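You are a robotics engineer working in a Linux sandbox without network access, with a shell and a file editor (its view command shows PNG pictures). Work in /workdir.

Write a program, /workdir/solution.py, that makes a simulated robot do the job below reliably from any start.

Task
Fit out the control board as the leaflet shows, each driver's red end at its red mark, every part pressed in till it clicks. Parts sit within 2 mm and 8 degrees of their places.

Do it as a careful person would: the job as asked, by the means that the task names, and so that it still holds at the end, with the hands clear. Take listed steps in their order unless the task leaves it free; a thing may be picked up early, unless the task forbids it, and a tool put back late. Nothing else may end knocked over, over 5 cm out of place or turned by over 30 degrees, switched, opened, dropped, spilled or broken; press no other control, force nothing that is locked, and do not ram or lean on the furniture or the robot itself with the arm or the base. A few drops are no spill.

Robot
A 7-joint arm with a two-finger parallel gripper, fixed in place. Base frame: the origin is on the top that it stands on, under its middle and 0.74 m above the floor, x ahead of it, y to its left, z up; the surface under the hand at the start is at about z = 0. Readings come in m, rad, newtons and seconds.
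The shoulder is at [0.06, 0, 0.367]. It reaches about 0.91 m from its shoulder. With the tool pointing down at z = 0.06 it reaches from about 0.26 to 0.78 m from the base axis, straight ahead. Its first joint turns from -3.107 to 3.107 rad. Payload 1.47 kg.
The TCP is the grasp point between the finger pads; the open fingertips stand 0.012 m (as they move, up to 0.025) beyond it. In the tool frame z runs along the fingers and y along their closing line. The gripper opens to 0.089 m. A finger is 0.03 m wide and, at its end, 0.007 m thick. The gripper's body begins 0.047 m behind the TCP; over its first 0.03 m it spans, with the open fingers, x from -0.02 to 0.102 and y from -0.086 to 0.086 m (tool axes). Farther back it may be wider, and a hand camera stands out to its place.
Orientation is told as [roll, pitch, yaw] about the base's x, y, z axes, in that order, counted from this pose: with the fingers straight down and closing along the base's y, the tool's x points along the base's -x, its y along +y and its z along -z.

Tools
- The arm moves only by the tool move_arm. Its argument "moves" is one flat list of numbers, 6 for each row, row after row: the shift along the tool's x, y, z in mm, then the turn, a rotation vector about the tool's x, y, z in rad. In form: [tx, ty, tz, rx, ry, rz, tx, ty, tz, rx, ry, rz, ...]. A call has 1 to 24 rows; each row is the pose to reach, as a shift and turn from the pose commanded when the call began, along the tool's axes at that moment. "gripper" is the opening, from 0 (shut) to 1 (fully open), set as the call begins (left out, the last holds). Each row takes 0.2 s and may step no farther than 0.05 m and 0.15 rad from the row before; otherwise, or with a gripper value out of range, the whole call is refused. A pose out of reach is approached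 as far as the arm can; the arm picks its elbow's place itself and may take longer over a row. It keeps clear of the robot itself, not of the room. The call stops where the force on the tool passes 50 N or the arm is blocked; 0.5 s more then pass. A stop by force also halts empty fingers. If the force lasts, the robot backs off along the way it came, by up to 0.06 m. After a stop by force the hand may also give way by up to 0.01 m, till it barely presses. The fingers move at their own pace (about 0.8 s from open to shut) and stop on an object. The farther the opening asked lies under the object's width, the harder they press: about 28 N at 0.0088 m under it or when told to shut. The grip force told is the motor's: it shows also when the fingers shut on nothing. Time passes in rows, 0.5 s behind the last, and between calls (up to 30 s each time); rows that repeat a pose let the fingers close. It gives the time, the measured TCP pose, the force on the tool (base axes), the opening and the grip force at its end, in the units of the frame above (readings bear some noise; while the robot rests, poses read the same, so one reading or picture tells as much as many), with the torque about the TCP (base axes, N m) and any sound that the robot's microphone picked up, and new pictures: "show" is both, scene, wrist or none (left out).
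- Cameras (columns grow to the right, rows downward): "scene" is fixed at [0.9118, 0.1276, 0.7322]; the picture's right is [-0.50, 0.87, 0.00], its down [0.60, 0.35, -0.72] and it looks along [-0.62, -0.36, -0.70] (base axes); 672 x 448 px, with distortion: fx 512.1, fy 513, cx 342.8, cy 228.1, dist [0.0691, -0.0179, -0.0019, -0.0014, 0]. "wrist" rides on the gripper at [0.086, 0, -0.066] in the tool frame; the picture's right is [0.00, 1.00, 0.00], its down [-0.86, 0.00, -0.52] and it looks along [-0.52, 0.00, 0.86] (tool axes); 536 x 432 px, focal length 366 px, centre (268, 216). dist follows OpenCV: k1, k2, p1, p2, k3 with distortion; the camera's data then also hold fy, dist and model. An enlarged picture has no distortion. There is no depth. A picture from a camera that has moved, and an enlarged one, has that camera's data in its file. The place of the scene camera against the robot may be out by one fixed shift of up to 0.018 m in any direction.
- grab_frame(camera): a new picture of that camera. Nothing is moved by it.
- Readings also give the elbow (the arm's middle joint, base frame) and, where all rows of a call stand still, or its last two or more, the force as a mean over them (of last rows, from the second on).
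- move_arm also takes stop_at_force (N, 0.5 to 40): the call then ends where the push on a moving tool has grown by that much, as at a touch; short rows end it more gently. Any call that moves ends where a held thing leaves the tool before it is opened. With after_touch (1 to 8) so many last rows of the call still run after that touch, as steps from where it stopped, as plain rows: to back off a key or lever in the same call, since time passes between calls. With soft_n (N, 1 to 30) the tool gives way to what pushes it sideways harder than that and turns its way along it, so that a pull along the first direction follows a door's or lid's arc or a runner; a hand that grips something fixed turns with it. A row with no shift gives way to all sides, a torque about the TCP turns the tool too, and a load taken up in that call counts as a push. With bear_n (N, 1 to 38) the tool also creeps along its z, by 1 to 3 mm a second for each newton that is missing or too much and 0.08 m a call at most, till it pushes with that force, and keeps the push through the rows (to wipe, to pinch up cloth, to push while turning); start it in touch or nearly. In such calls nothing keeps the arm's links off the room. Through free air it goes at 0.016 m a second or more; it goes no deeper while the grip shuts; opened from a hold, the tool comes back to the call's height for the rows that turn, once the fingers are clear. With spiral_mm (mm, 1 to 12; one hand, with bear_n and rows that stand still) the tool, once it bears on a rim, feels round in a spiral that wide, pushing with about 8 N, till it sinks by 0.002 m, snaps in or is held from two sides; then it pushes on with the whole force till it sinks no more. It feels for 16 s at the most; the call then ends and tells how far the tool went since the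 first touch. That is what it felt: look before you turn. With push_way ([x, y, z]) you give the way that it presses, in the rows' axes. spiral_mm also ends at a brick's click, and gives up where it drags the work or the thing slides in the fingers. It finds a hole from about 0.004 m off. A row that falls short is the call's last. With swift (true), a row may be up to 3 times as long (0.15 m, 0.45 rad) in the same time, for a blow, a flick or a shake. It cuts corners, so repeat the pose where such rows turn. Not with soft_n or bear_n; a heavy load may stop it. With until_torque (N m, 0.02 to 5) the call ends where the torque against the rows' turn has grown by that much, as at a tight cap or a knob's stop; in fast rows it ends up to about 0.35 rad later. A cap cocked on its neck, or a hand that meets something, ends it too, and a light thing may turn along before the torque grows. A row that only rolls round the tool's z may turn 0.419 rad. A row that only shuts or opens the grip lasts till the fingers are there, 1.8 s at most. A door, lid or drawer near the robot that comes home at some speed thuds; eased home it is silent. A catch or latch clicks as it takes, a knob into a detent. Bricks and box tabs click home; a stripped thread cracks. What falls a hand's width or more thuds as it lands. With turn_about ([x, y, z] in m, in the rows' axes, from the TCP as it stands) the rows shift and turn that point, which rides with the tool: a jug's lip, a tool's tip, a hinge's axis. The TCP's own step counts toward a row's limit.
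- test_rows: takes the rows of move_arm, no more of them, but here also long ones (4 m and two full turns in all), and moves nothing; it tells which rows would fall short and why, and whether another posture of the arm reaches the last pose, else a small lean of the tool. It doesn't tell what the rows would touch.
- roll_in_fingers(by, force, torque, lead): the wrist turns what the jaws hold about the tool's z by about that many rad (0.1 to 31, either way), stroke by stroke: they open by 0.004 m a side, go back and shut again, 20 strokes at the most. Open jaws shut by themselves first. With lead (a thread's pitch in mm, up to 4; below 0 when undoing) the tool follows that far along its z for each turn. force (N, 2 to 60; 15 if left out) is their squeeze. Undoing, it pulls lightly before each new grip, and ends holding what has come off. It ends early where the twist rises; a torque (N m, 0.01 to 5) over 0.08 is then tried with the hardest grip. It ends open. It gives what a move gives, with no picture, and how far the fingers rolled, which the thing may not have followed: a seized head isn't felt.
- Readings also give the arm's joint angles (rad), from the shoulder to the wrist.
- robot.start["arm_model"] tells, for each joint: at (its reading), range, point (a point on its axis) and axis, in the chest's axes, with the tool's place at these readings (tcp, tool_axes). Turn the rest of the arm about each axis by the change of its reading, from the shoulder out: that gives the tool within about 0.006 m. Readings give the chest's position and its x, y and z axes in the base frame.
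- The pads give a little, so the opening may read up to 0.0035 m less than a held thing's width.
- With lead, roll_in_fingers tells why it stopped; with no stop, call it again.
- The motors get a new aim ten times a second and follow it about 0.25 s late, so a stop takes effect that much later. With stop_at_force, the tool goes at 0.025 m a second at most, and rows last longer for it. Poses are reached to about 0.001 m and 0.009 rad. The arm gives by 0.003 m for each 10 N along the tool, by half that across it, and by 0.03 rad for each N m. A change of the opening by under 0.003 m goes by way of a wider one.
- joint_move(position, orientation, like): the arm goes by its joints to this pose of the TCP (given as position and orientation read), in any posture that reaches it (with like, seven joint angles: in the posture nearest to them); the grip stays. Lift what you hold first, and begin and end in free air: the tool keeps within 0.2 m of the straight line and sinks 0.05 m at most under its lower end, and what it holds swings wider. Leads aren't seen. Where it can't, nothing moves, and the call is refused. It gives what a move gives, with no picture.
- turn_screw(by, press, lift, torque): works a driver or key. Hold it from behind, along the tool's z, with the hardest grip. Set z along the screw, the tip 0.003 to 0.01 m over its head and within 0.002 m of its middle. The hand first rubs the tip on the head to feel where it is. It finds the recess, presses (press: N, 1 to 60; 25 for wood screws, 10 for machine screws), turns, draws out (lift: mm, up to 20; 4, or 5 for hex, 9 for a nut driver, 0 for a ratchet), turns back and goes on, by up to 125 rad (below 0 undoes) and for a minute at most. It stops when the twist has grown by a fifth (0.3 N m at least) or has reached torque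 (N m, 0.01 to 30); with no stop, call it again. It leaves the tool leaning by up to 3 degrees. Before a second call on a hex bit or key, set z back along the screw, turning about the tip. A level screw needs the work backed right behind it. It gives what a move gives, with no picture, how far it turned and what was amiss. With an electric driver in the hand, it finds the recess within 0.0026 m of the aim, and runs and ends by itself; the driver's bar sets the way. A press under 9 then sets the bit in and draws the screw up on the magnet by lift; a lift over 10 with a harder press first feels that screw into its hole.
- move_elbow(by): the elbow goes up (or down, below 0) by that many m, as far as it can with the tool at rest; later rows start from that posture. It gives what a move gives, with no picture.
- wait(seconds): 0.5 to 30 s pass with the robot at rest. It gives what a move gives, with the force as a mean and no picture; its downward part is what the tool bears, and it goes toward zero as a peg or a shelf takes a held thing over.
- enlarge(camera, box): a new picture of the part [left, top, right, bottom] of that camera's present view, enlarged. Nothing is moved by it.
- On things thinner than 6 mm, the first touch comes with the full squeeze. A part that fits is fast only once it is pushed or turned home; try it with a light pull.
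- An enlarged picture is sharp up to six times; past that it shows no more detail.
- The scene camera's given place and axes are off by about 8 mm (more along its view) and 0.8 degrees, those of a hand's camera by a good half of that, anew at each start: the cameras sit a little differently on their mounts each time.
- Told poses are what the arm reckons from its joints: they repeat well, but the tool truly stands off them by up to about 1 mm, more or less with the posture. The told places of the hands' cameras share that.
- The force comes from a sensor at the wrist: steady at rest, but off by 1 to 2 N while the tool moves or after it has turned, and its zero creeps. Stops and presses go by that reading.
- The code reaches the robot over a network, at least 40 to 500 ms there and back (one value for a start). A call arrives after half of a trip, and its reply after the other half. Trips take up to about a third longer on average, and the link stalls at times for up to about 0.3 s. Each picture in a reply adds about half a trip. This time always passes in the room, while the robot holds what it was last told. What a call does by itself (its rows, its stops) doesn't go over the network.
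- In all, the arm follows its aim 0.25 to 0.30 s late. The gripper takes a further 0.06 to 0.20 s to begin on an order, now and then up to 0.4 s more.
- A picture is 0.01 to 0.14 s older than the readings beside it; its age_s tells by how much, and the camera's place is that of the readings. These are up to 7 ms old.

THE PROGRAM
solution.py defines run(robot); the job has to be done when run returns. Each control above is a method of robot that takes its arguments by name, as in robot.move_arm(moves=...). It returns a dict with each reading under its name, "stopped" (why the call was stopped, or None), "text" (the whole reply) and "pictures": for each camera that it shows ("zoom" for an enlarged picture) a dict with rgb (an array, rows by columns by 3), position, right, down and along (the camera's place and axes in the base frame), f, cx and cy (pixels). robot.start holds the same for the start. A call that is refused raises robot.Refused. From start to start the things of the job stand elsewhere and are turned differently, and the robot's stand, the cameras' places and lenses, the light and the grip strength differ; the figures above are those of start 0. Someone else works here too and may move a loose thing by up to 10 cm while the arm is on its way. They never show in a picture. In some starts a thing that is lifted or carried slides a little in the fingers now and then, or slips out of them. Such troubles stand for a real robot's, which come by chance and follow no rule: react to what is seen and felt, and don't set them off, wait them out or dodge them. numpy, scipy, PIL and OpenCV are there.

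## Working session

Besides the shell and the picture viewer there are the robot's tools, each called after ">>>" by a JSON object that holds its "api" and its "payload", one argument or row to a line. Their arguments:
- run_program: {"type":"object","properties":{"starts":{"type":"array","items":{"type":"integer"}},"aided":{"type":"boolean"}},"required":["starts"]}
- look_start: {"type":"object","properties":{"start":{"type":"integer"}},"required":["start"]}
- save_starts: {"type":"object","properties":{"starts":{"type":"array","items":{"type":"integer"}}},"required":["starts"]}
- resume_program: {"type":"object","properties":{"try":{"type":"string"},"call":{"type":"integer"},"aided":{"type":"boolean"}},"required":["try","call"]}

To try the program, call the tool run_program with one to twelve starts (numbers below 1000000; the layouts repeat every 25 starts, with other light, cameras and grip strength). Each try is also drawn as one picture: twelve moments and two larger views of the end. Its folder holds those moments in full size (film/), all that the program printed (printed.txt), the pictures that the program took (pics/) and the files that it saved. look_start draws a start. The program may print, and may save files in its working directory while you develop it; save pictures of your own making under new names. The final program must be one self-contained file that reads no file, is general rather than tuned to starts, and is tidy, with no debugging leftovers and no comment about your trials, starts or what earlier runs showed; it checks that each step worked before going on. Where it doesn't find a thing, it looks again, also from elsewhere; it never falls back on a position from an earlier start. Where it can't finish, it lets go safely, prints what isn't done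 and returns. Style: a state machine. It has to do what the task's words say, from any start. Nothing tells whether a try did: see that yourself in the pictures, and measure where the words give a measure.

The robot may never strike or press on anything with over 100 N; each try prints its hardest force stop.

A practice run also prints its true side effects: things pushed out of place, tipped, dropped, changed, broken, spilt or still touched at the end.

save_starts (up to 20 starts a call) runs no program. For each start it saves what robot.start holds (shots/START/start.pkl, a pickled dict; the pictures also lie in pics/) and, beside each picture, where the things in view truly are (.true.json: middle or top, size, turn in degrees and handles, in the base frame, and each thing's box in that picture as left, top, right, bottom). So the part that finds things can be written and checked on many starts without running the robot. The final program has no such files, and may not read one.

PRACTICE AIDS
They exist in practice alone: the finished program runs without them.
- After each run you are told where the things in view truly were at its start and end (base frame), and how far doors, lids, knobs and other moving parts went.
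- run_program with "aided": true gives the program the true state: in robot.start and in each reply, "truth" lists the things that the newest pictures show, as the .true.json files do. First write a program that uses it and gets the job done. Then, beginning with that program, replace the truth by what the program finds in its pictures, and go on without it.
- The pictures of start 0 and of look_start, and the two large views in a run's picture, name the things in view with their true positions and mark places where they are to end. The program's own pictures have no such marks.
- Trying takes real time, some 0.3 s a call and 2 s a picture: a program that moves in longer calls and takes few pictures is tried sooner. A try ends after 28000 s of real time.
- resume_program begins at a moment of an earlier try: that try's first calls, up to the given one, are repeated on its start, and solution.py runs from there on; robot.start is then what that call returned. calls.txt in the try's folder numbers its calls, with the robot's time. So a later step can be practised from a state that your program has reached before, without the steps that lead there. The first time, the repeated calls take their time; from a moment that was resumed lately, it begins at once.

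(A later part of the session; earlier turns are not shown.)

```bash
cd /workdir && cat src/30* src/40*
```

```text
# ----------------------------------------------------------------------------
# Vision: pictures, and fitting the shapes to them.
# ----------------------------------------------------------------------------


def ramp(x, width):
    return np.clip(0.5 + x / width, 0, 1)


def likeness(hsv, material):
    """How much pixels look like a material (an index, or an array of them), from 0 to 1."""
    hue, spread, s0, s1, v0, v1 = np.moveaxis(LOOK_TABLE[material], -1, 0)
    h, s, v = np.moveaxis(hsv, -1, 0)
    return (ramp(spread - np.abs((h - hue + 180) % 360 - 180), 8) * ramp(np.minimum(s - s0, s1 - s), 0.12)
            * ramp(v - v0, 0.06) * ramp(v1 - v, 0.12) * ramp(GREENEST[material] - s * np.cos((h - 120) * DEG), 0.06))


def to_hsv(image):
    return cv2.cvtColor(np.maximum(image, 1e-3), cv2.COLOR_RGB2HSV)


def first_hit(things, eye, rays):
    """How far, in its own lengths, each ray goes before it meets one of the things."""
    depth, directions = np.full(len(rays), np.inf), unit(rays)
    for thing in things:
        shape, offset = thing.kind.shape, thing.middle - eye
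        near = np.flatnonzero(offset @ offset - np.maximum(directions @ offset, 0) ** 2 < shape.radius ** 2)
        if len(near):
            hits = shape.cast(apply(inverse(thing.T), eye), rays[near] @ thing.T[:3, :3])[0]
            depth[near] = np.minimum(depth[near], hits)
    return depth


class View:
    """A picture with the pose of its camera (x right, y down, z ahead)."""

    def __init__(self, picture, correction=None, gains=1.0):
        self.rgb, self.gains = picture["rgb"], gains
        self.height, self.width = self.rgb.shape[:2]
        u, _, vt = np.linalg.svd(np.column_stack([picture[k] for k in ("right", "down", "along")]))
        self.told = pose(u @ vt, 1000 * np.asarray(picture["position"]))
        self.T = self.told if correction is None else self.told @ correction
        self.f, self.centre = picture["f"], np.array([picture["cx"], picture["cy"]]) - 0.5
        self.tool = self.told @ inverse(CAMERA)
        self.hiding = []   # known things that may hide others
        self.blurred = {}

    @property
    def eye(self):
        return self.T[:3, 3]

    def image(self, blur=0.7):
        if blur not in self.blurred:
            self.blurred[blur] = cv2.GaussianBlur(self.rgb * np.float32(self.gains / 255), (0, 0), blur)
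        return self.blurred[blur]

    def sample(self, uv, blur=0.7):
        uv = uv.astype(np.float32)
        return cv2.remap(self.image(blur), uv[..., 0], uv[..., 1], cv2.INTER_LINEAR, borderMode=cv2.BORDER_REPLICATE)

    def likeness(self, points, material):
        """How much the picture looks like a material at a grid of points."""
        return likeness(to_hsv(self.sample(self.project(points), 1.0)), MATERIALS.index(material))

    def project(self, points):
        local = (points - self.eye) @ self.T[:3, :3]
        return self.centre + self.f * local[..., :2] / np.maximum(local[..., 2:], 1.0)

    def rays(self, uv):
        xy = (uv - self.centre) / self.f
        return np.concatenate([xy, np.ones_like(xy[..., :1])], -1) @ self.T[:3, :3].T

    def on_level(self, uv, z):
        rays = self.rays(np.asarray(uv, float))
        return self.eye + rays * ((z - self.eye[2]) / np.minimum(rays[..., 2:], -1e-3))

    def shows(self, uv, margin=0):
        return ((uv >= margin) & (uv <= [self.width - 1 - margin, self.height - 1 - margin])).all(-1)

    def scale_at(self, point):
        """Pixels to the mm."""
        return self.f / max((point - self.eye) @ self.T[:3, 2], 1.0)

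    def hidden_from(self, rays):
        """How far along each ray a known thing begins to hide the rest."""
        return first_hit(self.hiding, self.eye, rays)

    def sees(self, points, margin=0):
        """Which of the points are in the picture and not behind a known thing."""
        seen = self.shows(self.project(points), margin)
        seen[seen] = self.hidden_from(points[seen] - self.eye) > 1
        return seen


class Edges:
    """The edge points of a shape that a view should show, and where the picture has them."""

    def __init__(self, shape, T, view, limit=500):
        self.view, self.shape = view, shape
        eye = apply(inverse(T), view.eye)
        sight = unit(eye - shape.edge)
        facing1, facing2 = (sight * shape.side1).sum(1) > 0, (sight * shape.side2).sum(1) > 0
        index = np.flatnonzero((facing1 | facing2) & view.shows(view.project(apply(T, shape.edge)), 4))
        if len(index) > 2 * limit:
            index = index[np.linspace(0, len(index) - 1, 2 * limit).astype(int)]
        index = index[shape.cast(eye, shape.edge[index] - eye, 0.03)[0] > 1]
        index = index[view.hidden_from(apply(T, shape.edge[index]) - view.eye) > 0.994]
        points, outward = shape.edge[index], shape.side1[index] + shape.side2[index]
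        across = unit(np.cross(shape.along[index], sight[index]))
        across *= np.where((across * outward).sum(1) < 0, -1, 1)[:, None]
        step = across * 1.5 / view.scale_at(T[:3, 3])
        faces = []
        for side in (-step, step):
            depth, hit, axis = shape.cast(eye, points + side - eye)
            faces.append(np.where(np.isfinite(depth), 3 * shape.material[hit] + axis, 0))
        keep = faces[0] != faces[1]
        crease = (facing1 & facing2)[index, None]
        self.rounding = (np.where(crease, unit(outward), across) - outward)[keep]
        self.index, self.across = index[keep], across[keep]
        self.inner, self.outer = faces[0][keep] // 3, faces[1][keep] // 3
        self.points = points[keep] + self.rounding * shape.bevel[shape.edge_box[self.index], None]

    def search(self, T, reach):
        """Look across each edge, up to reach mm to both sides, for the best step of colour."""
        view, rows = self.view, np.arange(len(self.index))
        uv = view.project(apply(T, self.points))
        tangent = unit(view.project(apply(T, self.points + 0.1 * self.shape.along[self.index])) - uv)
        normal = tangent[:, ::-1] * [-1, 1]
        normal *= np.sign(((view.project(apply(T, self.points + 0.1 * self.across)) - uv) * normal).sum(1))[:, None]
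        self.reach = max(reach * view.scale_at(T[:3, 3]), 1.5)
        pitch = 0.5 if self.reach < 7 else 1.0
        offsets = pitch * np.arange(-math.ceil(self.reach / pitch) - 5, math.ceil(self.reach / pitch) + 6)
        line = uv[:, None] + offsets[:, None] * normal[:, None]
        profile = sum(view.sample(line + k * tangent[:, None]) for k in (-1.5, 0, 1.5)) / 3
        slope = np.linalg.norm(profile[:, 2:] - profile[:, :-2], axis=2)[:, 3:-3] / (2 * pitch)
        hsv = to_hsv(profile)
        inside = likeness(hsv, self.inner[:, None]) - likeness(hsv, self.outer[:, None])
        agreement = np.clip(inside[:, :-10] - inside[:, 10:], -0.2, 1)
        peak = slope[:, 1:-1] * (slope[:, 1:-1] >= np.maximum(slope[:, 2:], slope[:, :-2]))
        offsets = offsets[5:-5]
        merit = np.sqrt(peak) * (0.3 + agreement) * np.exp(-(offsets / self.reach) ** 2)
        best = merit.argmax(1)
        a, b, c = (slope[rows, best + k] for k in range(3))
        self.miss = offsets[best] + pitch * np.clip(0.5 * (a - c) / np.minimum(a - 2 * b + c, -1e-9), -0.5, 0.5)
        self.found, self.normal = uv + self.miss[:, None] * normal, normal
        self.strength = np.clip(peak[rows, best] / 0.012 - 0.4, 0, 1)
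        self.weight = self.strength * (0.25 + 0.75 * np.maximum(agreement[rows, best], 0))
        self.weight *= np.where(self.inner == self.outer, 0.5, 1)

    def linearised(self, T):
        """Residuals in pixels, and their derivatives by a twist of the shape."""
        view, points = self.view, apply(T, self.points)
        local = (points - view.eye) @ view.T[:3, :3]
        xy = local[:, :2] / local[:, 2:]
        gradient = (np.c_[self.normal, -(self.normal * xy).sum(1)] * view.f / local[:, 2:]) @ view.T[:3, :3].T
        residual = ((view.centre + view.f * xy - self.found) * self.normal).sum(1)
        return residual, np.c_[gradient, np.cross(points - T[:3, 3], gradient)]


def stiffness(shift, twist, axes=None):
    """The weight matrix of a prior with these standard deviations (along the given axes)."""
    axes = np.kron(np.eye(2), np.eye(3) if axes is None else axes)
    return axes @ np.diag(1 / np.r_[np.broadcast_to(shift, 3), np.broadcast_to(twist, 3)] ** 2) @ axes.T


def fit_edges(shape, T, views, prior, reaches, anchor=None, limit=500):
    """Move a shape till its edges lie on those in the views. Gives the pose, its weight matrix
    and the share of the edges that were found in place."""
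    anchor = T if anchor is None else anchor
    weight, support = prior, 0.0
    for reach in reaches:
        sets = [e for e in (Edges(shape, T, view, limit) for view in views) if len(e.index) > 5]
        if not sets:
            break
        for edges in sets:
            edges.search(T, reach)
        residual, jacobian = (np.concatenate(x) for x in zip(*(e.linearised(T) for e in sets)))
        trust = np.concatenate([e.weight for e in sets])
        scale = np.concatenate([np.full(len(e.index), max(e.reach / 4, 0.5)) for e in sets])
        offset, step = difference(T, anchor), np.zeros(6)
        for widen in (3, 2, 1.5, 1, 1, 1):
            w = 0.1 * trust / ((widen * scale) ** 2 + (residual + jacobian @ step) ** 2)
            weight = (jacobian.T * w) @ jacobian + prior
            step = -np.linalg.solve(weight, (jacobian.T * w) @ residual + prior @ offset)
        T = nudged(T, step)
        counts = np.concatenate([np.where(e.inner == e.outer, 0.3, 1) for e in sets])
        close = np.exp(-((residual + jacobian @ step) / np.maximum(2 * scale, 1.5)) ** 2)
        support = np.average(close * np.concatenate([e.strength for e in sets]), weights=counts)
    return T, weight, support


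class Patch:
    """A square of a view about a point, resampled, for comparing areas of colour with a shape."""

    def __init__(self, view, middle, radius, cell):
        self.view, self.middle, self.cell = view, middle, cell
        self.pitch = cell * view.scale_at(middle)
        steps = np.arange(-round(radius / cell), round(radius / cell) + 1) * self.pitch
        self.uv = view.project(middle) + np.stack(np.meshgrid(steps, steps), -1)
        self.hsv = to_hsv(view.sample(self.uv, max(0.7, round(0.8 * self.pitch) / 2)))
        self.rays = view.rays(self.uv)
        self.hidden = view.hidden_from(self.rays.reshape(-1, 3)).reshape(self.uv.shape[:2])
        self.usable = view.shows(self.uv) & (self.hidden > (middle - view.eye) @ view.T[:3, 2])
        self.maps = {}

    def likeness(self, material):
        if material not in self.maps:
            self.maps[material] = likeness(self.hsv, material)
        return self.maps[material]

    def draw(self, shape, T):
        """The materials that the shape would show: a window of the patch, and its labels."""
        cells = (self.view.project(apply(T, shape.corners.reshape(-1, 3))) - self.uv[0, 0]) / self.pitch
        x0, y0 = np.clip(np.floor(cells.min(0)), 0, len(self.uv) - 1).astype(int)
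        x1, y1 = np.clip(np.ceil(cells.max(0)), 0, len(self.uv) - 1).astype(int) + 1
        window = np.s_[y0:y1, x0:x1]
        depth, hit, _ = shape.cast(apply(inverse(T), self.view.eye), self.rays[window].reshape(-1, 3) @ T[:3, :3])
        seen = np.isfinite(depth) & (depth < self.hidden[window].ravel())
        return window, np.where(seen, shape.material[hit], 0).reshape(y1 - y0, x1 - x0)

    def gain(self, material, colours):
        """What each cell speaks for showing this material rather than the background."""
        key = (material, colours)
        if key not in self.maps:
            claimed = np.max([self.likeness(c) for c in colours], axis=0)
            own = self.likeness(material)
            if COLOURED[material]:
                gain = own + claimed - 1
            elif MATERIALS[material] == "metal":
                gain = 0 * own
            else:
                gain = 0.6 * own * (1 - claimed) - 0.3
            self.maps[key] = (gain * self.usable).astype(np.float32)
        return self.maps[key]

    def slide(self, shape, T, colours):
        """Slide the shape over the patch to where it suits best. Gives its merit and pose."""
        window, labels = self.draw(shape, T)
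        total = sum(cv2.matchTemplate(self.gain(m, colours), (labels == m).astype(np.float32), cv2.TM_CCORR)
                    for m in set(shape.material))
        _, merit, _, (x, y) = cv2.minMaxLoc(total)
        shift = self.view.T[:3, :2] @ [x - window[1].start, y - window[0].start] * self.cell
        return merit * self.cell ** 2, shifted(T, shift)

    def compare(self, shape, T, colours):
        """The merit of a pose (mm^2), and how well the area of the shape's own colour is matched (0 to 1)."""
        window, labels = self.draw(shape, T)
        merit = sum(self.gain(m, colours)[window][labels == m].sum() for m in set(shape.material))
        own = ((labels == colours[0]) & self.usable[window]).astype(np.uint8)
        near = cv2.dilate(np.pad(own, 6), np.ones((13, 13), np.uint8)) > 0
        seen = np.pad(self.likeness(colours[0]) * self.usable, 6)
        seen = seen[window[0].start:window[0].stop + 12, window[1].start:window[1].stop + 12]
        other = np.pad((labels != colours[0]) & (labels > 0), 6)
        common = (seen * np.pad(own, 6)).sum()
        return merit * self.cell ** 2, common / max(own.sum() + (seen * (near & ~other)).sum() - common, 1)


def find_footprints(kind, views, centre, reach, yaws, cell=3.0):
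    """Places where the views, laid flat, show the footprint of a kind: (score, pose), the best first."""
    material, level, granted, rectangles = FOOTPRINTS[kind]
    steps = np.arange(-reach, reach + 1, cell)
    grid = np.stack([*np.meshgrid(steps + centre[0], steps + centre[1]), np.full((len(steps),) * 2, level)], -1)
    total, count = np.zeros((2, len(steps), len(steps)), np.float32)
    for view in views:
        seen = view.sees(view.on_level(view.project(grid), 0), 2)
        total += seen * view.likeness(grid, material)
        count += seen
    evidence = 2 * np.where(count > 0, total / np.maximum(count, 1), np.float32(granted)) - 1
    spans = [(weight, *box(material, x, y, 0)[1:3]) for weight, x, y in rectangles]
    size = round(max(np.linalg.norm(np.maximum(np.abs(lo), np.abs(hi))) for _, lo, hi in spans) / cell)
    offsets = np.stack(np.meshgrid(*[np.arange(-size, size + 1) * cell] * 2), -1)
    scores = []
    for yaw in yaws:
        local = offsets @ turn(EZ * yaw)[:2, :2]
        template = sum(weight * ramp(np.minimum(local - lo[:2], hi[:2] - local).min(-1), cell) for weight, lo, hi in spans)
        template /= np.abs(template).sum()
        scores.append(cv2.filter2D(evidence, -1, template.astype(np.float32), borderType=cv2.BORDER_REPLICATE))
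    best, which = np.max(scores, 0), np.argmax(scores, 0)
    peaks = np.argwhere(best >= cv2.dilate(best, np.ones((9, 9), np.uint8)))
    peaks = sorted(map(tuple, peaks), key=lambda p: -best[p])[:12]
    return [(best[p], flat_pose(*grid[p][:2], yaws[which[p]])) for p in peaks]


def centred_leaflet(T, views):
    """A pose of the leaflet's face, slid along its foot to where the views show most paper."""
    x, z = np.meshgrid(np.arange(-500, 501, 2.0), np.arange(6, 60, 4.0))
    grid = apply(T, np.stack([x, 0 * x, z], -1))
    evidence = sum(view.sees(grid, 2) * (view.likeness(grid, "paper") - 0.4) for view in views).sum(0)
    width = round(LEAFLET.shape.high[0])
    return shifted(T, T[:3, 0] * x[0, np.convolve(evidence, np.ones(width), "same").argmax()])


def distinct(candidates, count, apart):
    """The best of these (merit, pose) whose orientations lie apart."""
    kept = []
    for merit, T in sorted(candidates, key=lambda c: -c[0]):
        if all(np.sum(T[:3, :3] * other[:3, :3]) < 1 + 2 * math.cos(apart) for _, other in kept):
            kept.append((merit, T))
            if len(kept) == count:
                break
    return kept


class Match:
    """A pose of a part that has been fitted to a view, and how well it suits."""

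    def __init__(self, kind, T, view, prior, reaches, anchor=None, limit=500, patch=None):
        self.kind, self.view = kind, view
        self.T, self.weight, self.support = fit_edges(kind.shape, T, [view], prior, reaches, anchor, limit)
        patch = patch or Patch(view, apply(self.T, kind.shape.middle), kind.shape.radius + 3, 0.3)
        self.area, self.overlap = patch.compare(kind.shape, self.T, kind.colours)
        self.quality = self.overlap * (0.5 + 0.5 * self.support)
        self.merit = self.area + 150 * self.support
        self.good = self.quality > 0.5 and self.support > 0.6


def recognise(kind, view, middle, orientations):
    """The pose, near a point and near one of the orientations, in which a part suits the view best."""
    shape = kind.shape
    coarse, fine = (Patch(view, middle, shape.radius + 11, cell) for cell in (0.8, 0.35))
    tries = [coarse.slide(shape, pose(R, middle - R @ shape.middle), kind.colours) for R in orientations]
    prior = stiffness((1.5, 1.5, 5.0), 0.12, view.T[:3, :3])
    rough = [Match(kind, T, view, prior, (1.5, 0.8), limit=120, patch=fine) for _, T in distinct(tries, 12, 0.3)]

    def best_of(poses):
        return max((Match(kind, T, view, prior, (1.0, 0.6, 0.35), patch=fine) for T in poses), key=lambda m: m.merit)

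    best = best_of(T for _, T in distinct([(m.merit, m.T) for m in rough], 4, 0.2))
    body = pose(position=kind.solid.middle[0])
    return best_of(best.T @ body @ pose(turn(axis * math.pi)) @ inverse(body) for axis in (0 * EX, EX, EY, EZ))

# ----------------------------------------------------------------------------
# The arm.
# ----------------------------------------------------------------------------

FINGERS_DOWN = np.diag([-1.0, 1.0, -1.0])
CAMERA_TILT = 0.544
CAMERA = pose(np.column_stack([EY, (-math.cos(CAMERA_TILT), 0, -math.sin(CAMERA_TILT)),
                               (-math.sin(CAMERA_TILT), 0, math.cos(CAMERA_TILT))]), (86.2, 0, -65.1))
WIDEST = 88.9
GIVE = 0.3   # mm that the arm yields for each N along the tool


class Kinematics:
    """Joint angles to poses and back, for many at once."""

    LEVER = 200.0   # mm that count as much as one rad
    LINK_BALLS = ((2, 4, 75.0, 1), (4, 5, 56.0, 6), (5, 7, 50.0, 2))   # from joint, to joint, radius, count

    def __init__(self, start):
        model = start["arm_model"]
        chest = pose(np.array(start["chest axes"]).T, 1000 * np.array(start["chest position"]))
        self.rest, self.limits = np.array(model["at"]), np.array(model["range"]).T + [[0.15], [-0.15]]
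        self.limits[0, 3], self.limits[1, 3] = 0.62, self.limits[1, 3] + 0.1
        self.axes = unit(np.array(model["axis"]) @ chest[:3, :3].T)
        self.points = apply(chest, 1000 * np.array(model["point"]))
        self.tool = chest @ pose(np.array(model["tool_axes"]).T, 1000 * np.array(model["tcp"]))
        self.tool[:3, :3] = turn(rotvec(self.tool[:3, :3]))

    def forward(self, joints):
        """The tool's poses, and the joints' points and axes."""
        R, t, points, axes = np.eye(3), np.zeros((len(joints), 3)), [], []
        for axis, point, angle in zip(self.axes, self.points, (joints - self.rest).T):
            K = np.cross(np.eye(3), axis)
            points.append(R @ point + t)
            R = R @ (np.eye(3) + np.sin(angle)[:, None, None] * K + (1 - np.cos(angle))[:, None, None] * (K @ K))
            t = points[-1] - R @ point
            axes.append(R @ axis)
        poses = np.tile(np.eye(4), (len(joints), 1, 1))
        poses[:, :3, :3], poses[:, :3, 3] = R, t
        return poses @ self.tool, np.stack(points, 1), np.stack(axes, 1)

    def balls(self, joints):
        """Balls that cover the elbow, the forearm and the wrist: their middles and radii."""
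        points = self.forward(joints)[1]
        middles = [points[:, a - 1] + share * (points[:, b - 1] - points[:, a - 1])
                   for a, b, _, count in self.LINK_BALLS for share in np.arange(1, count + 1) / count]
        return np.stack(middles, 1), np.concatenate([[radius] * count for _, _, radius, count in self.LINK_BALLS])

    def inverse(self, goals, near=None):
        """Joint angles for the goals, with the elbow up or else near a given posture, and how
        awkward each is (infinite if it is out of reach)."""
        joints = np.zeros((len(goals), 7))
        if near is None:
            wrist = goals[:, :3, 3] - 240 * goals[:, :3, 2] - self.points[0]
            joints[:] = (0, 0.4, 0, 1.8, 0, 0.9, 0)
            joints[:, 0] = np.arctan2(wrist[:, 1], wrist[:, 0])
            miss = rotvec(goals[:, :3, :3].transpose(0, 2, 1) @ self.forward(joints)[0][:, :3, :3])
            joints[:, 6] = wrap(-miss[:, 2])
            liked, liking = np.zeros(7), np.array([0, 0, 60, 0, 8, 0, 0])
        else:
            joints[:] = liked = near
            liking = np.full(7, 10)
        for step in range(28):
            poses, points, axes = self.forward(joints)
            miss = np.c_[goals[:, :3, 3] - poses[:, :3, 3],
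                         self.LEVER * rotvec(goals[:, :3, :3] @ poses[:, :3, :3].transpose(0, 2, 1))]
            jacobian = np.concatenate([np.cross(axes, poses[:, None, :3, 3] - points), self.LEVER * axes], 2)
            beyond = joints - np.clip(joints, *self.limits)
            if near is None and step < 14:
                joints[:, 6], beyond[:, 6] = wrap(joints[:, 6]), 0
            barrier, damping = 3000.0 * (beyond != 0), 4000.0 * 0.7 ** step + 20
            normal = jacobian @ jacobian.transpose(0, 2, 1) + np.eye(7) * (liking + barrier + damping)[:, None]
            pull = (jacobian @ miss[..., None])[..., 0] - liking * (joints - liked) - barrier * beyond
            change = np.linalg.solve(normal, pull[..., None])[..., 0]
            joints += change / np.maximum(np.abs(change).max(1, keepdims=True) / 0.5, 1)
        ease = np.linalg.svd(jacobian, compute_uv=False)[:, -1]
        awkward = np.abs(joints[:, 2]) + 0.2 * np.abs(joints[:, 4]) + 15 / np.maximum(ease, 1)
        reached = (np.linalg.norm(miss, axis=1) < 1.5) & (np.abs(beyond).max(1) < 0.05) & (ease > 10)
        return joints, np.where(reached, awkward, np.inf)


class Trouble(Exception):
    """A step did not work."""


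class Arm:
    """The robot's controls, in this program's units."""

    def __init__(self, robot):
        self.robot, self.kinematics = robot, Kinematics(robot.start)
        self.note(robot.start)
        self.aim = self.tool   # the commanded pose
        self.asked = WIDEST    # the commanded opening

    def note(self, reply):
        R = Rotation.from_euler("xyz", reply["orientation"]).as_matrix() @ FINGERS_DOWN
        self.tool = pose(R, 1000 * np.array(reply["position"]))
        self.joints, self.opening = np.array(reply["joint angles"]), 1000 * reply["gripper_width"]
        self.force, self.stopped, self.text = np.array(reply["ft_force"]), reply["stopped"], reply["text"]

    def rows(self, poses):
        local = [inverse(self.aim) @ T for T in poses]
        return [float(x) for T in local for x in np.r_[T[:3, 3], rotvec(T[:3, :3])]]

    def slide(self, *goals, step=20.0, **options):
        """Go through the goals in straight lines, step mm to a row. Tells whether it got there."""
        path = [self.aim]
        for goal in goals:
            start, twist = path[-1], difference(goal, path[-1])
            count = math.ceil(max(np.linalg.norm(twist[:3]) / step, np.linalg.norm(twist[3:]) / 0.08, 1e-3))
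            path += [nudged(start, twist * (k + 1) / count) for k in range(count)]
        for first in range(1, len(path), 24):
            piece = path[first:first + 24]
            self.note(self.robot.move_arm(moves=self.rows(piece), **options))
            if self.stopped:
                self.aim = self.reached_on(path[first - 1:first + 24])
                return False
            self.aim = piece[-1]
        if np.linalg.norm(self.aim[:3, 3] - self.tool[:3, 3]) > 3 + 1.5 * GIVE * np.linalg.norm(self.force):
            self.aim = self.tool
            return False
        return True

    def reached_on(self, path):
        """The place on a path that the tool has come to."""
        fine = [nudged(a, difference(b, a) * share) for a, b in zip(path, path[1:]) for share in np.linspace(0, 1, 11)]
        nearest = min(fine, key=lambda T: np.linalg.norm(T[:3, 3] - self.tool[:3, 3]))
        return nearest if np.linalg.norm(nearest[:3, 3] - self.tool[:3, 3]) < 2.5 else self.tool

    def swing(self, goal, joints):
        """Go by the joints. Tells whether the robot took the order."""
        angles = Rotation.from_matrix(goal[:3, :3] @ FINGERS_DOWN).as_euler("xyz")
        try:
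            self.note(self.robot.joint_move(position=(goal[:3, 3] / 1000).tolist(), orientation=angles.tolist(),
                                            like=joints.tolist()))
        except self.robot.Refused:
            return False
        self.aim = self.tool if self.stopped else goal
        if self.stopped or np.linalg.norm(goal[:3, 3] - self.tool[:3, 3]) > 6:
            raise Trouble(f"the arm did not get through ({self.stopped})")
        return True

    def grip(self, opening):
        if abs(opening - self.asked) > 0.5:
            self.asked = min(opening, WIDEST)
            self.note(self.robot.move_arm(moves=[0.0] * 18, gripper=self.asked / WIDEST))
            for _ in range(3):
                before = self.opening
                if abs(before - self.asked) < 1.0:
                    break
                self.rest()
                if abs(self.opening - before) < 0.5:
                    break

    def rest(self):
        self.note(self.robot.wait(seconds=0.5))
```

```bash
cd /workdir && cat src/50* src/60*
```

```text
# ----------------------------------------------------------------------------
# What is known of the bench, and moving through it.
# ----------------------------------------------------------------------------

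TALL, LOW = 280.0, 42.0   # nothing on the bench is higher than the first, no loose thing higher than the second


class Thing:
    def __init__(self, kind, T):
        self.kind, self.T = kind, T

    @property
    def middle(self):
        return apply(self.T, self.kind.shape.middle)


class World:
    def __init__(self, arm):
        self.arm, self.stand = arm, Thing(STAND, np.eye(4))
        self.board = self.leaflet = None
        self.racks, self.loose, self.strays = [], [], []
        self.seated = {}       # socket: part
        self.held = None       # a part; its grip is its pose in the tool's frame
        self.unknown = TALL    # below this height there may be things that have not been seen

    def things(self, *without):
        every = [self.stand, self.board, self.leaflet, *self.racks, *self.loose, *self.strays, *self.seated.values()]
        return [t for t in every if t is not None and t not in without]

    def obstacles(self, *without, floor=0.0):
        solids = [t.kind.solid.at(t.T) for t in self.things(*without)]
        solids.append(Solid.of([box("none", 4000, 4000, (-100, floor))], 0.3))
        if self.board:
            solids.append(FENCE.solid.at(self.board.T))
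        return Solid.joined(solids)

    def seats(self, socket):
        """The poses that a part may have in a socket."""
        return [self.board.T @ socket.seat @ flat_pose(0, 0, yaw) for yaw in (0, math.pi)[:1 + socket.kind.symmetric]]

    def hand(self):
        """The hand as it is now, with what it holds."""
        solids = [hand(round(self.arm.opening)).solid]
        return Solid.joined(solids + ([self.held.kind.solid.at(self.held.grip)] if self.held else []))

    def arm_clearance(self, joints, obstacles):
        middles, radii = self.arm.kinematics.balls(joints)
        return (obstacles.distances(middles).min(2) - radii).min(1)

    def postures(self, poses, obstacles):
        """Joint angles for the poses and how awkward they are; infinitely so where the arm has no room."""
        joints, awkward = self.arm.kinematics.inverse(poses)
        return joints, np.where(self.arm_clearance(joints, obstacles) > 5, awkward, np.inf)

    def passable(self, start, end, moving, obstacles):
        """Whether there is room on the way from one posture to another; less will do near the ends."""
        count = int(np.abs(end - start) @ (700, 700, 500, 500, 250, 250, 110) / 12) + 3
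        joints = np.linspace(start, end, min(count, 160))
        poses = self.arm.kinematics.forward(joints)[0]
        room = np.minimum(moving.clearance(poses, obstacles, 15.0), self.arm_clearance(joints, obstacles))
        way = np.r_[0, np.linalg.norm(np.diff(poses[:, :3, 3], axis=0), axis=1).cumsum()]
        return (room > np.minimum(12, np.minimum(room[0] + 0.1 * way, room[-1] + 0.1 * (way[-1] - way))) - 1).all()

    def aloft(self, joints):
        """This posture, and postures ever higher above it and nearer to the middle of the arm's reach."""
        kinematics, found = self.arm.kinematics, [joints]
        T = kinematics.forward(joints[None])[0][0]
        radial = (T[:3, 3] - kinematics.points[0]) * [1, 1, 0]
        inward = unit(radial) * np.clip(np.linalg.norm(radial), 330, 500) - radial
        upright = rotvec(aligning(T[:3, 2], -EZ))
        for rise, share in ((40, 0), (90, 0.3), (180, 0.6), (max(380 - T[2, 3], 190), 1)):
            goal = nudged(T, np.r_[rise * EZ + share * inward, share * upright])
            (higher,), (awkward,) = kinematics.inverse(goal[None], near=found[-1])
            if np.isfinite(awkward):
                found.append(higher)
        return found

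    def route(self, end):
        """The lowest free way to a posture, as a list of postures; None if there is none."""
        start, moving, obstacles = self.arm.joints, self.hand(), self.obstacles(floor=self.unknown)
        if self.passable(start, end, moving, obstacles):
            return [end]
        ladders = []
        for rungs in (self.aloft(start), self.aloft(end)):
            ladders.append(rungs[:1])
            for rung in rungs[1:]:
                if self.passable(ladders[-1][-1], rung, moving, obstacles):
                    ladders[-1].append(rung)
        up, down = ladders
        for i, k in sorted(itertools.product(range(len(up)), range(len(down))), key=sum)[1:]:
            if self.passable(up[i], down[k], moving, obstacles):
                way, short = [start] + up[1:i + 1] + down[k::-1], []
                while len(way) > 1:
                    skip = next((n for n in range(len(way) - 1, 1, -1)
                                 if self.passable(way[0], way[n], moving, obstacles)), 1)
                    short.append(way[skip])
                    way = way[skip:]
                return short
        return None

    def travel(self, goal, joints):
        """Take the tool to a pose, in the given posture. Tells whether a way was found."""
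        way = self.route(joints)
        return way is not None and all(self.swing(q, goal if q is way[-1] else None) for q in way)

    def swing(self, joints, goal=None, splits=2):
        arm = self.arm
        if arm.swing(arm.kinematics.forward(joints[None])[0][0] if goal is None else goal, joints):
            return True
        return splits > 0 and self.swing((arm.joints + joints) / 2, None, splits - 1) and self.swing(joints, goal, splits - 1)

# ----------------------------------------------------------------------------
# Looking: finding the board, the leaflet, the racks and the parts.
# ----------------------------------------------------------------------------

# Colours that parts are spotted by, and the colours on the board that may pass for them.
FAMILIES, LOOKALIKES = ([[MATERIALS.index(m) for m in names.split()] for names in group] for group in (
    ("blue", "gold yellow orange", "red", "green", "purple"), ("blue teal", "yellow red", "red", "green", "blue")))
SURE = 0.72   # the quality of a match that needs no second thought
CLOSE_VIEWS = [(170, 0, 0.0), (170, -15, 0.3), (170, 20, 0.5), (230, 0, 0.6), (230, -20, 0.8), (230, 31, 1.0),
               (230, 50, 1.2), (320, -20, 1.6), (320, 0, 1.6), (320, 45, 1.8)]   # distance, pitch in degrees, cost
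WIDE_VIEWS = [(330, 15, 0.0), (330, 0, 0.2), (330, 31, 0.3), (400, -15, 0.8)]


def viewpoint(target, distance, pitch, azimuth):
    """The pose of the tool in which its camera looks straight at a point."""
    R = turn(EZ * azimuth) @ turn(EY * pitch * DEG) @ FINGERS_DOWN
    return pose(R, target - R @ apply(CAMERA, (0, 0, distance)))


def over(thing, point, margin=0.0):
    """Whether a point lies above or in a thing that stands level."""
    local, shape = apply(inverse(thing.T), point)[..., :2], thing.kind.shape
    return ((local > shape.low[:2] - margin) & (local < shape.high[:2] + margin)).all(-1)


def paint(mask, view, thing, boxes):
    for corners in apply(thing.T, thing.kind.shape.corners[boxes]):
        if ((corners - view.eye) @ view.T[:3, 2]).min() > 20:
            cv2.fillConvexPoly(mask, cv2.convexHull(view.project(corners).round().astype(np.int32)), 1)


class Sight:
    def __init__(self, world):
        self.world, self.arm = world, world.arm
        self.lens = View(self.arm.robot.start["pictures"]["wrist"])
        self.correction, self.gains = np.eye(4), None   # of the camera's place and of its colours

    # Pictures

    def view_of(self, picture, *without):
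        gains = TABLE_COLOUR * 255 / np.median(picture["rgb"], axis=(0, 1)) if self.gains is None else self.gains
        view = View(picture, self.correction, gains)
        view.hiding = self.world.things(*without) + [Thing(hand(round(self.arm.opening - 0.5)), view.tool)]
        held = self.world.held
        if held and held not in without:
            view.hiding.append(Thing(held.kind, view.tool @ held.grip))
        return view

    def snap(self):
        """A whole picture. Only the hand, the stand and the leaflet count as hiding things."""
        world = self.world
        small = [t for t in world.things() if t not in (world.stand, world.leaflet)]
        return self.view_of(self.arm.robot.grab_frame(camera="wrist")["pictures"]["wrist"], *small)

    def zoom(self, point, size, *without):
        """An enlarged picture of what lies round a point, size mm across."""
        lens = self.lens
        lens.T = self.arm.tool @ CAMERA @ self.correction
        whole = np.array([lens.width, lens.height])
        extent = whole * np.clip(size * lens.scale_at(point) / lens.height, 1 / 6, 1)
        corner = np.clip(lens.project(point) - extent / 2, 0, whole - extent)
        reply = self.arm.robot.enlarge(camera="wrist", box=[round(x) for x in (*corner, *(corner + extent))])
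        return self.view_of(reply["pictures"]["zoom"], *without)

    def refit(self, part, T, prior, reaches=(2.0, 1.2, 0.7, 0.4, 0.3)):
        """Fit a part closely, near a pose that it should have."""
        view = self.zoom(apply(T, part.kind.shape.middle), 2 * part.kind.shape.radius + 8, part)
        return Match(part.kind, T, view, prior, reaches, limit=900)

    def measure_grip(self):
        """Find how the held part sits between the fingers. Tells whether it is there."""
        part, tool = self.world.held, self.arm.tool
        prior = stiffness((1.0, 0.6, 1.0), (0.02, 0.08, 0.02), tool[:3, :3])
        match = self.refit(part, tool @ part.grip, prior)
        if not match.good:
            turns = [turn(tool[:3, 1] * angle * DEG) @ match.T[:3, :3] for angle in range(-90, 91, 10)]
            match = recognise(part.kind, match.view, apply(tool @ part.grip, part.kind.shape.middle), turns)
        if match.good:
            part.grip = inverse(match.view.tool) @ match.T
        return match.good

    def board_from_here(self, socket):
        """The board's pose as the camera has it from where it is now, in the tool's frame; None if it is unclear."""
        board = self.world.board
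        T, centre, prior = board.T, apply(board.T, socket.seat[:3, 3]), stiffness(1.5, 0.008)
        views = [self.zoom(centre, size, board) for size in (95, 42)]
        T = fit_edges(BOARD.shape, T, views[:1], prior, (2.5, 1.5, 0.8), limit=1500)[0]
        T, _, support = fit_edges(BOARD.shape, T, views, prior, (0.6, 0.4, 0.3), board.T, 3000)
        return inverse(views[1].tool) @ T if support > 0.45 else None

    # Where to look from

    def rate_viewpoints(self, poses):
        """Postures for the poses, and what it costs to go there."""
        obstacles = self.world.obstacles(floor=self.world.unknown)
        joints, cost = self.world.postures(poses, obstacles)
        cost += 0.08 * np.abs(joints - self.arm.joints).sum(1)
        return joints, np.where(self.world.hand().clearance(poses, obstacles, 15.0) > 12, cost, np.inf)

    def look_at(self, point, views=CLOSE_VIEWS, azimuth=None, shun=(), without=()):
        """Point the camera at a point, from the wanted side or at least not from a shunned one."""
        options = list(itertools.product(views, np.arange(16) * math.pi / 8))
        poses = np.array([viewpoint(point, distance, pitch, a) for (distance, pitch, _), a in options])
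        joints, cost = self.rate_viewpoints(poses)
        targets, hiders = point + 9 * np.array([EX, -EX, EY, -EY, -0.5 * EZ]), self.world.things(*without)
        for k in np.flatnonzero(np.isfinite(cost)):
            eye, ((_, _, extra), a) = apply(poses[k], CAMERA[:3, 3]), options[k]
            cost[k] += extra + 4 * np.mean(first_hit(hiders, eye, targets - eye) < 0.97)
            cost[k] += 0 if azimuth is None else 2 * abs(wrap(a - azimuth))
            cost[k] += sum(3 * max(1 - np.linalg.norm(unit(eye - point) - unit(other - point)) / 0.7, 0) for other in shun)
        return any(np.isfinite(cost[k]) and self.world.travel(poses[k], joints[k]) for k in np.argsort(cost)[:8])

    # The fixed things

    def find_board(self):
        start = self.arm.robot.start["pictures"]["scene"]
        scene = View(start, gains=TABLE_COLOUR.mean() * 255 / np.median(start["rgb"]))
        scene.hiding = [self.world.stand]
        yaws, axis = np.arange(0, 180, 5) * DEG, self.arm.kinematics.points[0] * [1, 1, 0]
        guesses = [T[:3, 3] for _, T in find_footprints(BOARD, [scene], axis, 700, yaws, 4.0)[:2]]
        ahead = heading(self.arm.tool[:3, 3] - axis)
        guesses += [axis + turn(EZ * (ahead + a)) @ (380 * EX) for a in (0, 0.7, -0.7)]
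        for guess in guesses:
            if not self.look_at(guess, [(450, 31, 0), (450, 15, 0.3)]):
                continue
            view = self.snap()
            score, T = find_footprints(BOARD, [view], guess, 360, yaws)[0]
            if score > 0.3:
                self.balance(view, T)
                view = self.zoom(T[:3, 3], 190)
                patch, prior = Patch(view, T[:3, 3], 125, 1.0), stiffness(4, (0.02, 0.02, 0.06))
                fits = [fit_edges(BOARD.shape, T @ pose(turn(EZ * a)), [view], prior, (5, 3, 2, 1)) for a in (0, math.pi)]
                T, _, support = max(fits, key=lambda fit: patch.compare(BOARD.shape, fit[0], BOARD.colours)[0])
                if support > 0.4:
                    self.world.board = Thing(BOARD, flat_pose(*view.on_level(view.project(T[:3, 3]), 0)[:2], heading(T[:3, 0])))
                    return True
        return False

    def balance(self, view, board):
        """Set the colours by the bare table round the board."""
        points = np.array([(x, y, 0) for x in range(-200, 201, 8) for y in range(-160, 161, 8)
                           if abs(x) > 115 or abs(y) > 70], float)
        points = apply(board, points)
        colours = view.sample(view.project(points[view.sees(points)])[None], 1.5)[0] / view.gains
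        brightness = colours.sum(1)
        tint = np.median(colours / brightness[:, None], axis=0)
        self.gains = TABLE_COLOUR / (tint * np.percentile(brightness, 70))

    def find_leaflet(self):
        world, views = self.world, []
        board = world.board.T
        yaws = heading(board[:3, 0]) + np.arange(-40, 41, 2) * DEG
        for x in (0, -140, 140, -280, 280):
            if not self.look_at(apply(board, (x, 150, 0)), [(520, 20, 0), (520, 0, 0.2), (460, 31, 0.4)],
                                azimuth=heading(-board[:3, 1])):
                continue
            views.append(self.snap())
            score, T = find_footprints(LEAFLET, views, apply(board, (0, 180, 0)), 480, yaws, 4.0)[0]
            prior = stiffness((10, 10, 0.5), (0.003, 0.003, 0.05))
            T, weight, _ = fit_edges(LEAFLET.shape, centred_leaflet(T @ LEAFLET_LEAN, views), views, prior, (10, 6, 4, 3))
            if score > 0.45 and np.linalg.inv(weight)[:2, :2].trace() < 9:
                world.leaflet, world.unknown = Thing(LEAFLET, T), LOW
                return True
        return False

    def calibrate(self):
        """Look at the board from all round, and work out where it is and how the camera sits."""
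        board, sightings = self.world.board, []
        guess = board.T

        def misfit(x):
            correction, T = nudged(np.eye(4), x[:6]), nudged(guess, x[6:])
            return np.concatenate([root @ difference(told @ correction @ seen, T) for told, seen, root in sightings]
                                  + [x[:3] / 4, x[3:6] / 0.012, [T[2, 3] / 0.5], T[2, :2] / 0.002])

        for distance, pitch, azimuth in ((250, 20, 0), (220, 0, 1.5), (220, -15, 0), (220, 0, -1.5), (220, 38, 3.14),
                                         (220, -10, 2.4)):
            if not self.look_at(board.middle, [(distance, pitch, 0), (distance + 60, 15, 1)],
                                heading(-guess[:3, 1]) + azimuth, without=[board]):
                continue
            view = self.zoom(board.middle, 170, board)
            T = Patch(view, board.middle, 160, 1.0).slide(BOARD.shape, board.T, BOARD.colours)[1]
            T, weight, support = fit_edges(BOARD.shape, T, [view], stiffness(5, 0.02), (3, 2, 1.5, 1, 0.7, 0.5), limit=900)
            if support > 0.62:
                spread = np.linalg.inv(weight) + np.linalg.inv(stiffness(0.3, 0.001))
                sightings.append((view.told, inverse(view.T) @ T, np.linalg.cholesky(np.linalg.inv(spread)).T))
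                x = least_squares(misfit, np.zeros(12), x_scale=[1, 1, 1, 0.01, 0.01, 0.01] * 2, loss="soft_l1", f_scale=3).x
                self.correction, board.T = nudged(np.eye(4), x[:6]), nudged(guess, x[6:])
        return len(sightings) >= 3

    # The loose things

    def survey(self, distance, finished, first=None):
        """Look over the work area, always where most is still unseen, till all is seen or it is finished."""
        world = self.world
        (x0, y0), (x1, y1) = WORK_AREA
        cells, targets = (apply(world.board.T, [(x, y, 8) for x in np.arange(x0 + rim, x1 - rim + 1, step)
                                                for y in np.arange(y0 + rim, y1 - rim + 1, step)])
                          for rim, step in ((0, 25), (75, 100)))
        cells = cells[Solid.joined([t.kind.solid.at(t.T) for t in (world.stand, world.leaflet)]).distances(cells).min(1) > 0]
        poses = np.array([viewpoint(target, distance, pitch, a) for target in targets for pitch in (-10, 20, 45)
                          for a in (np.arange(6) + distance / 100) * math.pi / 3])
        joints, cost = self.rate_viewpoints(poses)
        poses, joints, cost = (x[np.isfinite(cost)] for x in (poses, joints, cost))
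        covers = np.array([self.coverage(T, cells) for T in poses])
        worth = np.ones(len(cells)) if first is None else 1 + 30 / (1 + (np.linalg.norm(cells - first, axis=1) / 100) ** 4)
        while not finished():
            gain = covers @ worth
            best = np.argmax(gain / (2 + cost + 0.1 * np.abs(joints - self.arm.joints).sum(1)))
            if gain[best] < 3:
                return
            if world.travel(poses[best], joints[best]):
                self.scan()
                worth[covers[best]] = 0
            covers[best] = False

    def coverage(self, tool, cells):
        """The cells that a picture from this pose shows well."""
        lens, world = self.lens, self.world
        lens.T, lens.hiding = tool @ CAMERA, [world.stand, world.leaflet, Thing(hand(round(self.arm.opening)), tool)]
        offsets = cells - lens.eye
        ranges = np.linalg.norm(offsets, axis=1)
        return lens.sees(cells, 25) & (ranges < 520) & (-offsets[:, 2] > 0.55 * ranges)

    def scan(self, focus=None):
        """Bring what is known of the things in view up to date. Those near the focus are looked at anew.
        Gives the parts that were recognised."""
        world, view = self.world, self.snap()
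        self.update_racks(view)
        hsv = to_hsv(view.image(0.8))
        vivid = hsv[..., 1] * hsv[..., 2] > 0.06
        colours = [vivid & (np.max([likeness(hsv, m) for m in family], axis=0) > 0.5) for family in FAMILIES]
        for part in list(world.loose):
            if view.sees(part.middle + 14 * np.array([EX, -EX, EY, -EY]), 3).all():
                near = focus is not None and np.linalg.norm(part.middle - focus) < (70 if part.range > 260 else 12)
                if near or not self.still_there(view, colours, part):
                    world.loose.remove(part)
        world.strays = [s for s in world.strays if not view.sees(s.middle[None], 25)[0]]
        found, tried = [], np.zeros(hsv.shape[:2], bool)
        while blob := self.next_blob(view, hsv, colours, tried):
            pixels, whole = blob
            tried[pixels[:, 1], pixels[:, 0]] = True
            (x, y), size, angle = cv2.minAreaRect(view.on_level(pixels, 12)[:, :2].astype(np.float32))
            local = apply(inverse(world.board.T), (x, y, 0))[:2]
            ours = max(size) < 70 and (local > WORK_AREA[0] - 40).all() and (local < WORK_AREA[1] + 40).all()
            shares = {m: likeness(hsv[pixels[:, 1], pixels[:, 0]], m).mean() for family in FAMILIES for m in family}
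            kinds = [k for k in PART_KINDS if shares[k.colours[0]] > 0.25 or (len(k.colours) > 1 and shares[k.colours[1]] > 0.5)]
            part = self.identify(view, pixels.mean(0), kinds) if ours and whole else None
            if part:
                world.loose = [p for p in world.loose if np.linalg.norm(p.middle - part.middle) > 9] + [part]
                found.append(part)
            elif whole or not ours:
                stray = Kind("stray", [box("none", *np.add(size, 2), (0, min(max(size) + 5, 32)))], spacing=100.0)
                stray.kinds = kinds if ours else []
                world.strays.append(Thing(stray, flat_pose(x, y, angle * DEG)))
        world.strays = [s for s in world.strays if all(np.linalg.norm(s.middle - p.middle) > 16 for p in world.loose)]
        return [p for p in found if p in world.loose]

    def still_there(self, view, colours, part):
        own, mask = part.kind.colours[0], np.zeros((view.height, view.width), np.uint8)
        paint(mask, view, part, part.kind.shape.material == own)
        pixels = np.argwhere(mask)[:, ::-1]
        if not len(pixels):
            return True
        others = first_hit(self.world.things(part), view.eye, view.on_level(pixels, part.middle[2]) - view.eye) > 0.97
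        shown = np.any(colours, axis=0)[mask > 0]
        return others.mean() < 0.4 or shown[others].mean() > 0.35

    def next_blob(self, view, hsv, colours, tried):
        """The largest patch of a part's colour that no known thing accounts for: its pixels, and
        whether the picture shows all of it."""
        world, best, most = self.world, None, 22.0
        known, board = np.zeros((2, view.height, view.width), np.uint8)
        for part in world.loose + list(world.seated.values()):
            paint(known, view, part, np.s_[:])
        paint(board, view, world.board, [0])
        margin = np.ones((2 * round(2 + 900 / max(view.eye[2], 100)) + 1,) * 2, np.uint8)
        for lookalikes, mask in zip(LOOKALIKES, colours):
            explained = known.copy()
            paint(explained, view, world.board, np.isin(BOARD.shape.material, lookalikes))
            explained = cv2.dilate(explained, margin) > 0
            explained |= (board > 0) & (likeness(hsv, MATERIALS.index("pcb")) > 0.3)
            mask = cv2.morphologyEx((mask & ~explained & ~tried).astype(np.uint8), cv2.MORPH_CLOSE, np.ones((3, 3), np.uint8))
            count, labels, stats, centres = cv2.connectedComponentsWithStats(mask)
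            points = view.on_level(centres, 12)
            for k in np.flatnonzero(stats[1:, 4] > 14) + 1:
                area = stats[k, 4] / view.scale_at(points[k]) ** 2
                if area > most and np.linalg.norm(points[k] - view.eye) < 700 and view.sees(points[k][None])[0]:
                    pixels = np.argwhere((labels == k) & ~tried)[:, ::-1]
                    if len(pixels) > 14:
                        best, most = (pixels, view.shows(pixels, 3).all()), area
        return best

    def identify(self, wide, pixel, kinds):
        """The part that shows at a pixel of a whole picture, if it is of one of the kinds."""
        world = self.world
        raised = any(over(t, wide.on_level(pixel, 20), 3) for t in world.racks + [world.board])
        middles = {k: wide.on_level(pixel, 30 if k is STICK else 20 if raised else 9) for k in kinds}
        if not kinds:
            return None
        view = self.zoom(wide.on_level(pixel, 15), 56, *world.strays)
        matches = [recognise(k, view, middles[k], [turn(EZ * yaw) @ T[:3, :3] for T, _ in k.rests
                                                   for yaw in np.arange(24) * 15 * DEG]) for k in kinds]
        best = max(matches, key=lambda m: m.merit)
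        if best.quality < SURE:
            anyhow = Rotation.random(900, random_state=0).as_matrix()
            best = max(best, recognise(best.kind, view, middles[best.kind], anyhow), key=lambda m: m.merit)
        best = self.settle(best, view)
        if not best.good:
            return None
        part = Thing(best.kind, best.T)
        part.match, part.range = best, np.linalg.norm(part.middle - view.eye)
        return part

    def settle(self, match, view):
        """Set a match down on what bears it, if it lies as a part at rest does."""
        kind, middle = match.kind, apply(match.T, match.kind.shape.middle)
        rest = max((T for T, _ in kind.rests), key=lambda T: T[2, :3] @ match.T[2, :3])
        R = match.T[:3, :3] @ aligning(rest[2, :3], match.T[2, :3])
        T = pose(R, middle - R @ kind.shape.middle)
        levels = [0.0]
        if any(over(rack, middle, 4) for rack in self.world.racks):
            levels += [RACK_TOP] + [RACK_TOP - kind.foot] * bool(rest[2, 2] > 0.99)
        drop, ray = min((kind.lowest(T) - level for level in levels), key=abs), middle - view.eye
        match.resting = False
        if rest[2, :3] @ match.T[2, :3] < math.cos(9 * DEG) or abs(drop) > 2.5 + 0.025 * np.linalg.norm(ray):
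            return match
        prior = stiffness((1.5, 1.5, 0.25), (0.004, 0.004, 0.1))
        level = Match(kind, shifted(T, -drop * ray / ray[2]), view, prior, (0.8, 0.5, 0.35))
        level.resting = True
        return level if level.quality > match.quality - 0.05 and level.support > match.support - 0.12 else match

    def update_racks(self, view):
        world = self.world
        top = np.array([(x, y, RACK_TOP) for x in range(-72, 73, 8) for y in (-13, 13)], float)
        for rack in list(world.racks):
            points = apply(rack.T, top)
            points = points[view.sees(points, 3)]
            if len(points) > 12 and view.likeness(points[None], "grey").mean() < 0.3:
                world.racks.remove(rack)
        centre = view.on_level(view.centre, RACK_TOP)
        reach = 3 * round(np.linalg.norm(centre - view.eye) * 0.36)
        for score, T in find_footprints(RACK, [view], centre, reach, np.arange(0, 180, 4) * DEG):
            same = [rack for rack in world.racks if over(rack, apply(T, top), 2).mean() > 0.2]
            if score < 0.36 or any(rack.score > score + 0.1 or rack.eye is view.T for rack in same):
                continue
            T, _, support = fit_edges(RACK.shape, T, [view], stiffness((5, 5, 0.3), (0.002, 0.002, 0.05)), (7, 4, 2.5, 1.5))
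            if support > 0.3:
                rack = Thing(RACK, T)
                rack.score, rack.eye = score, view.T
                world.racks = [r for r in world.racks if r not in same] + [rack]
```

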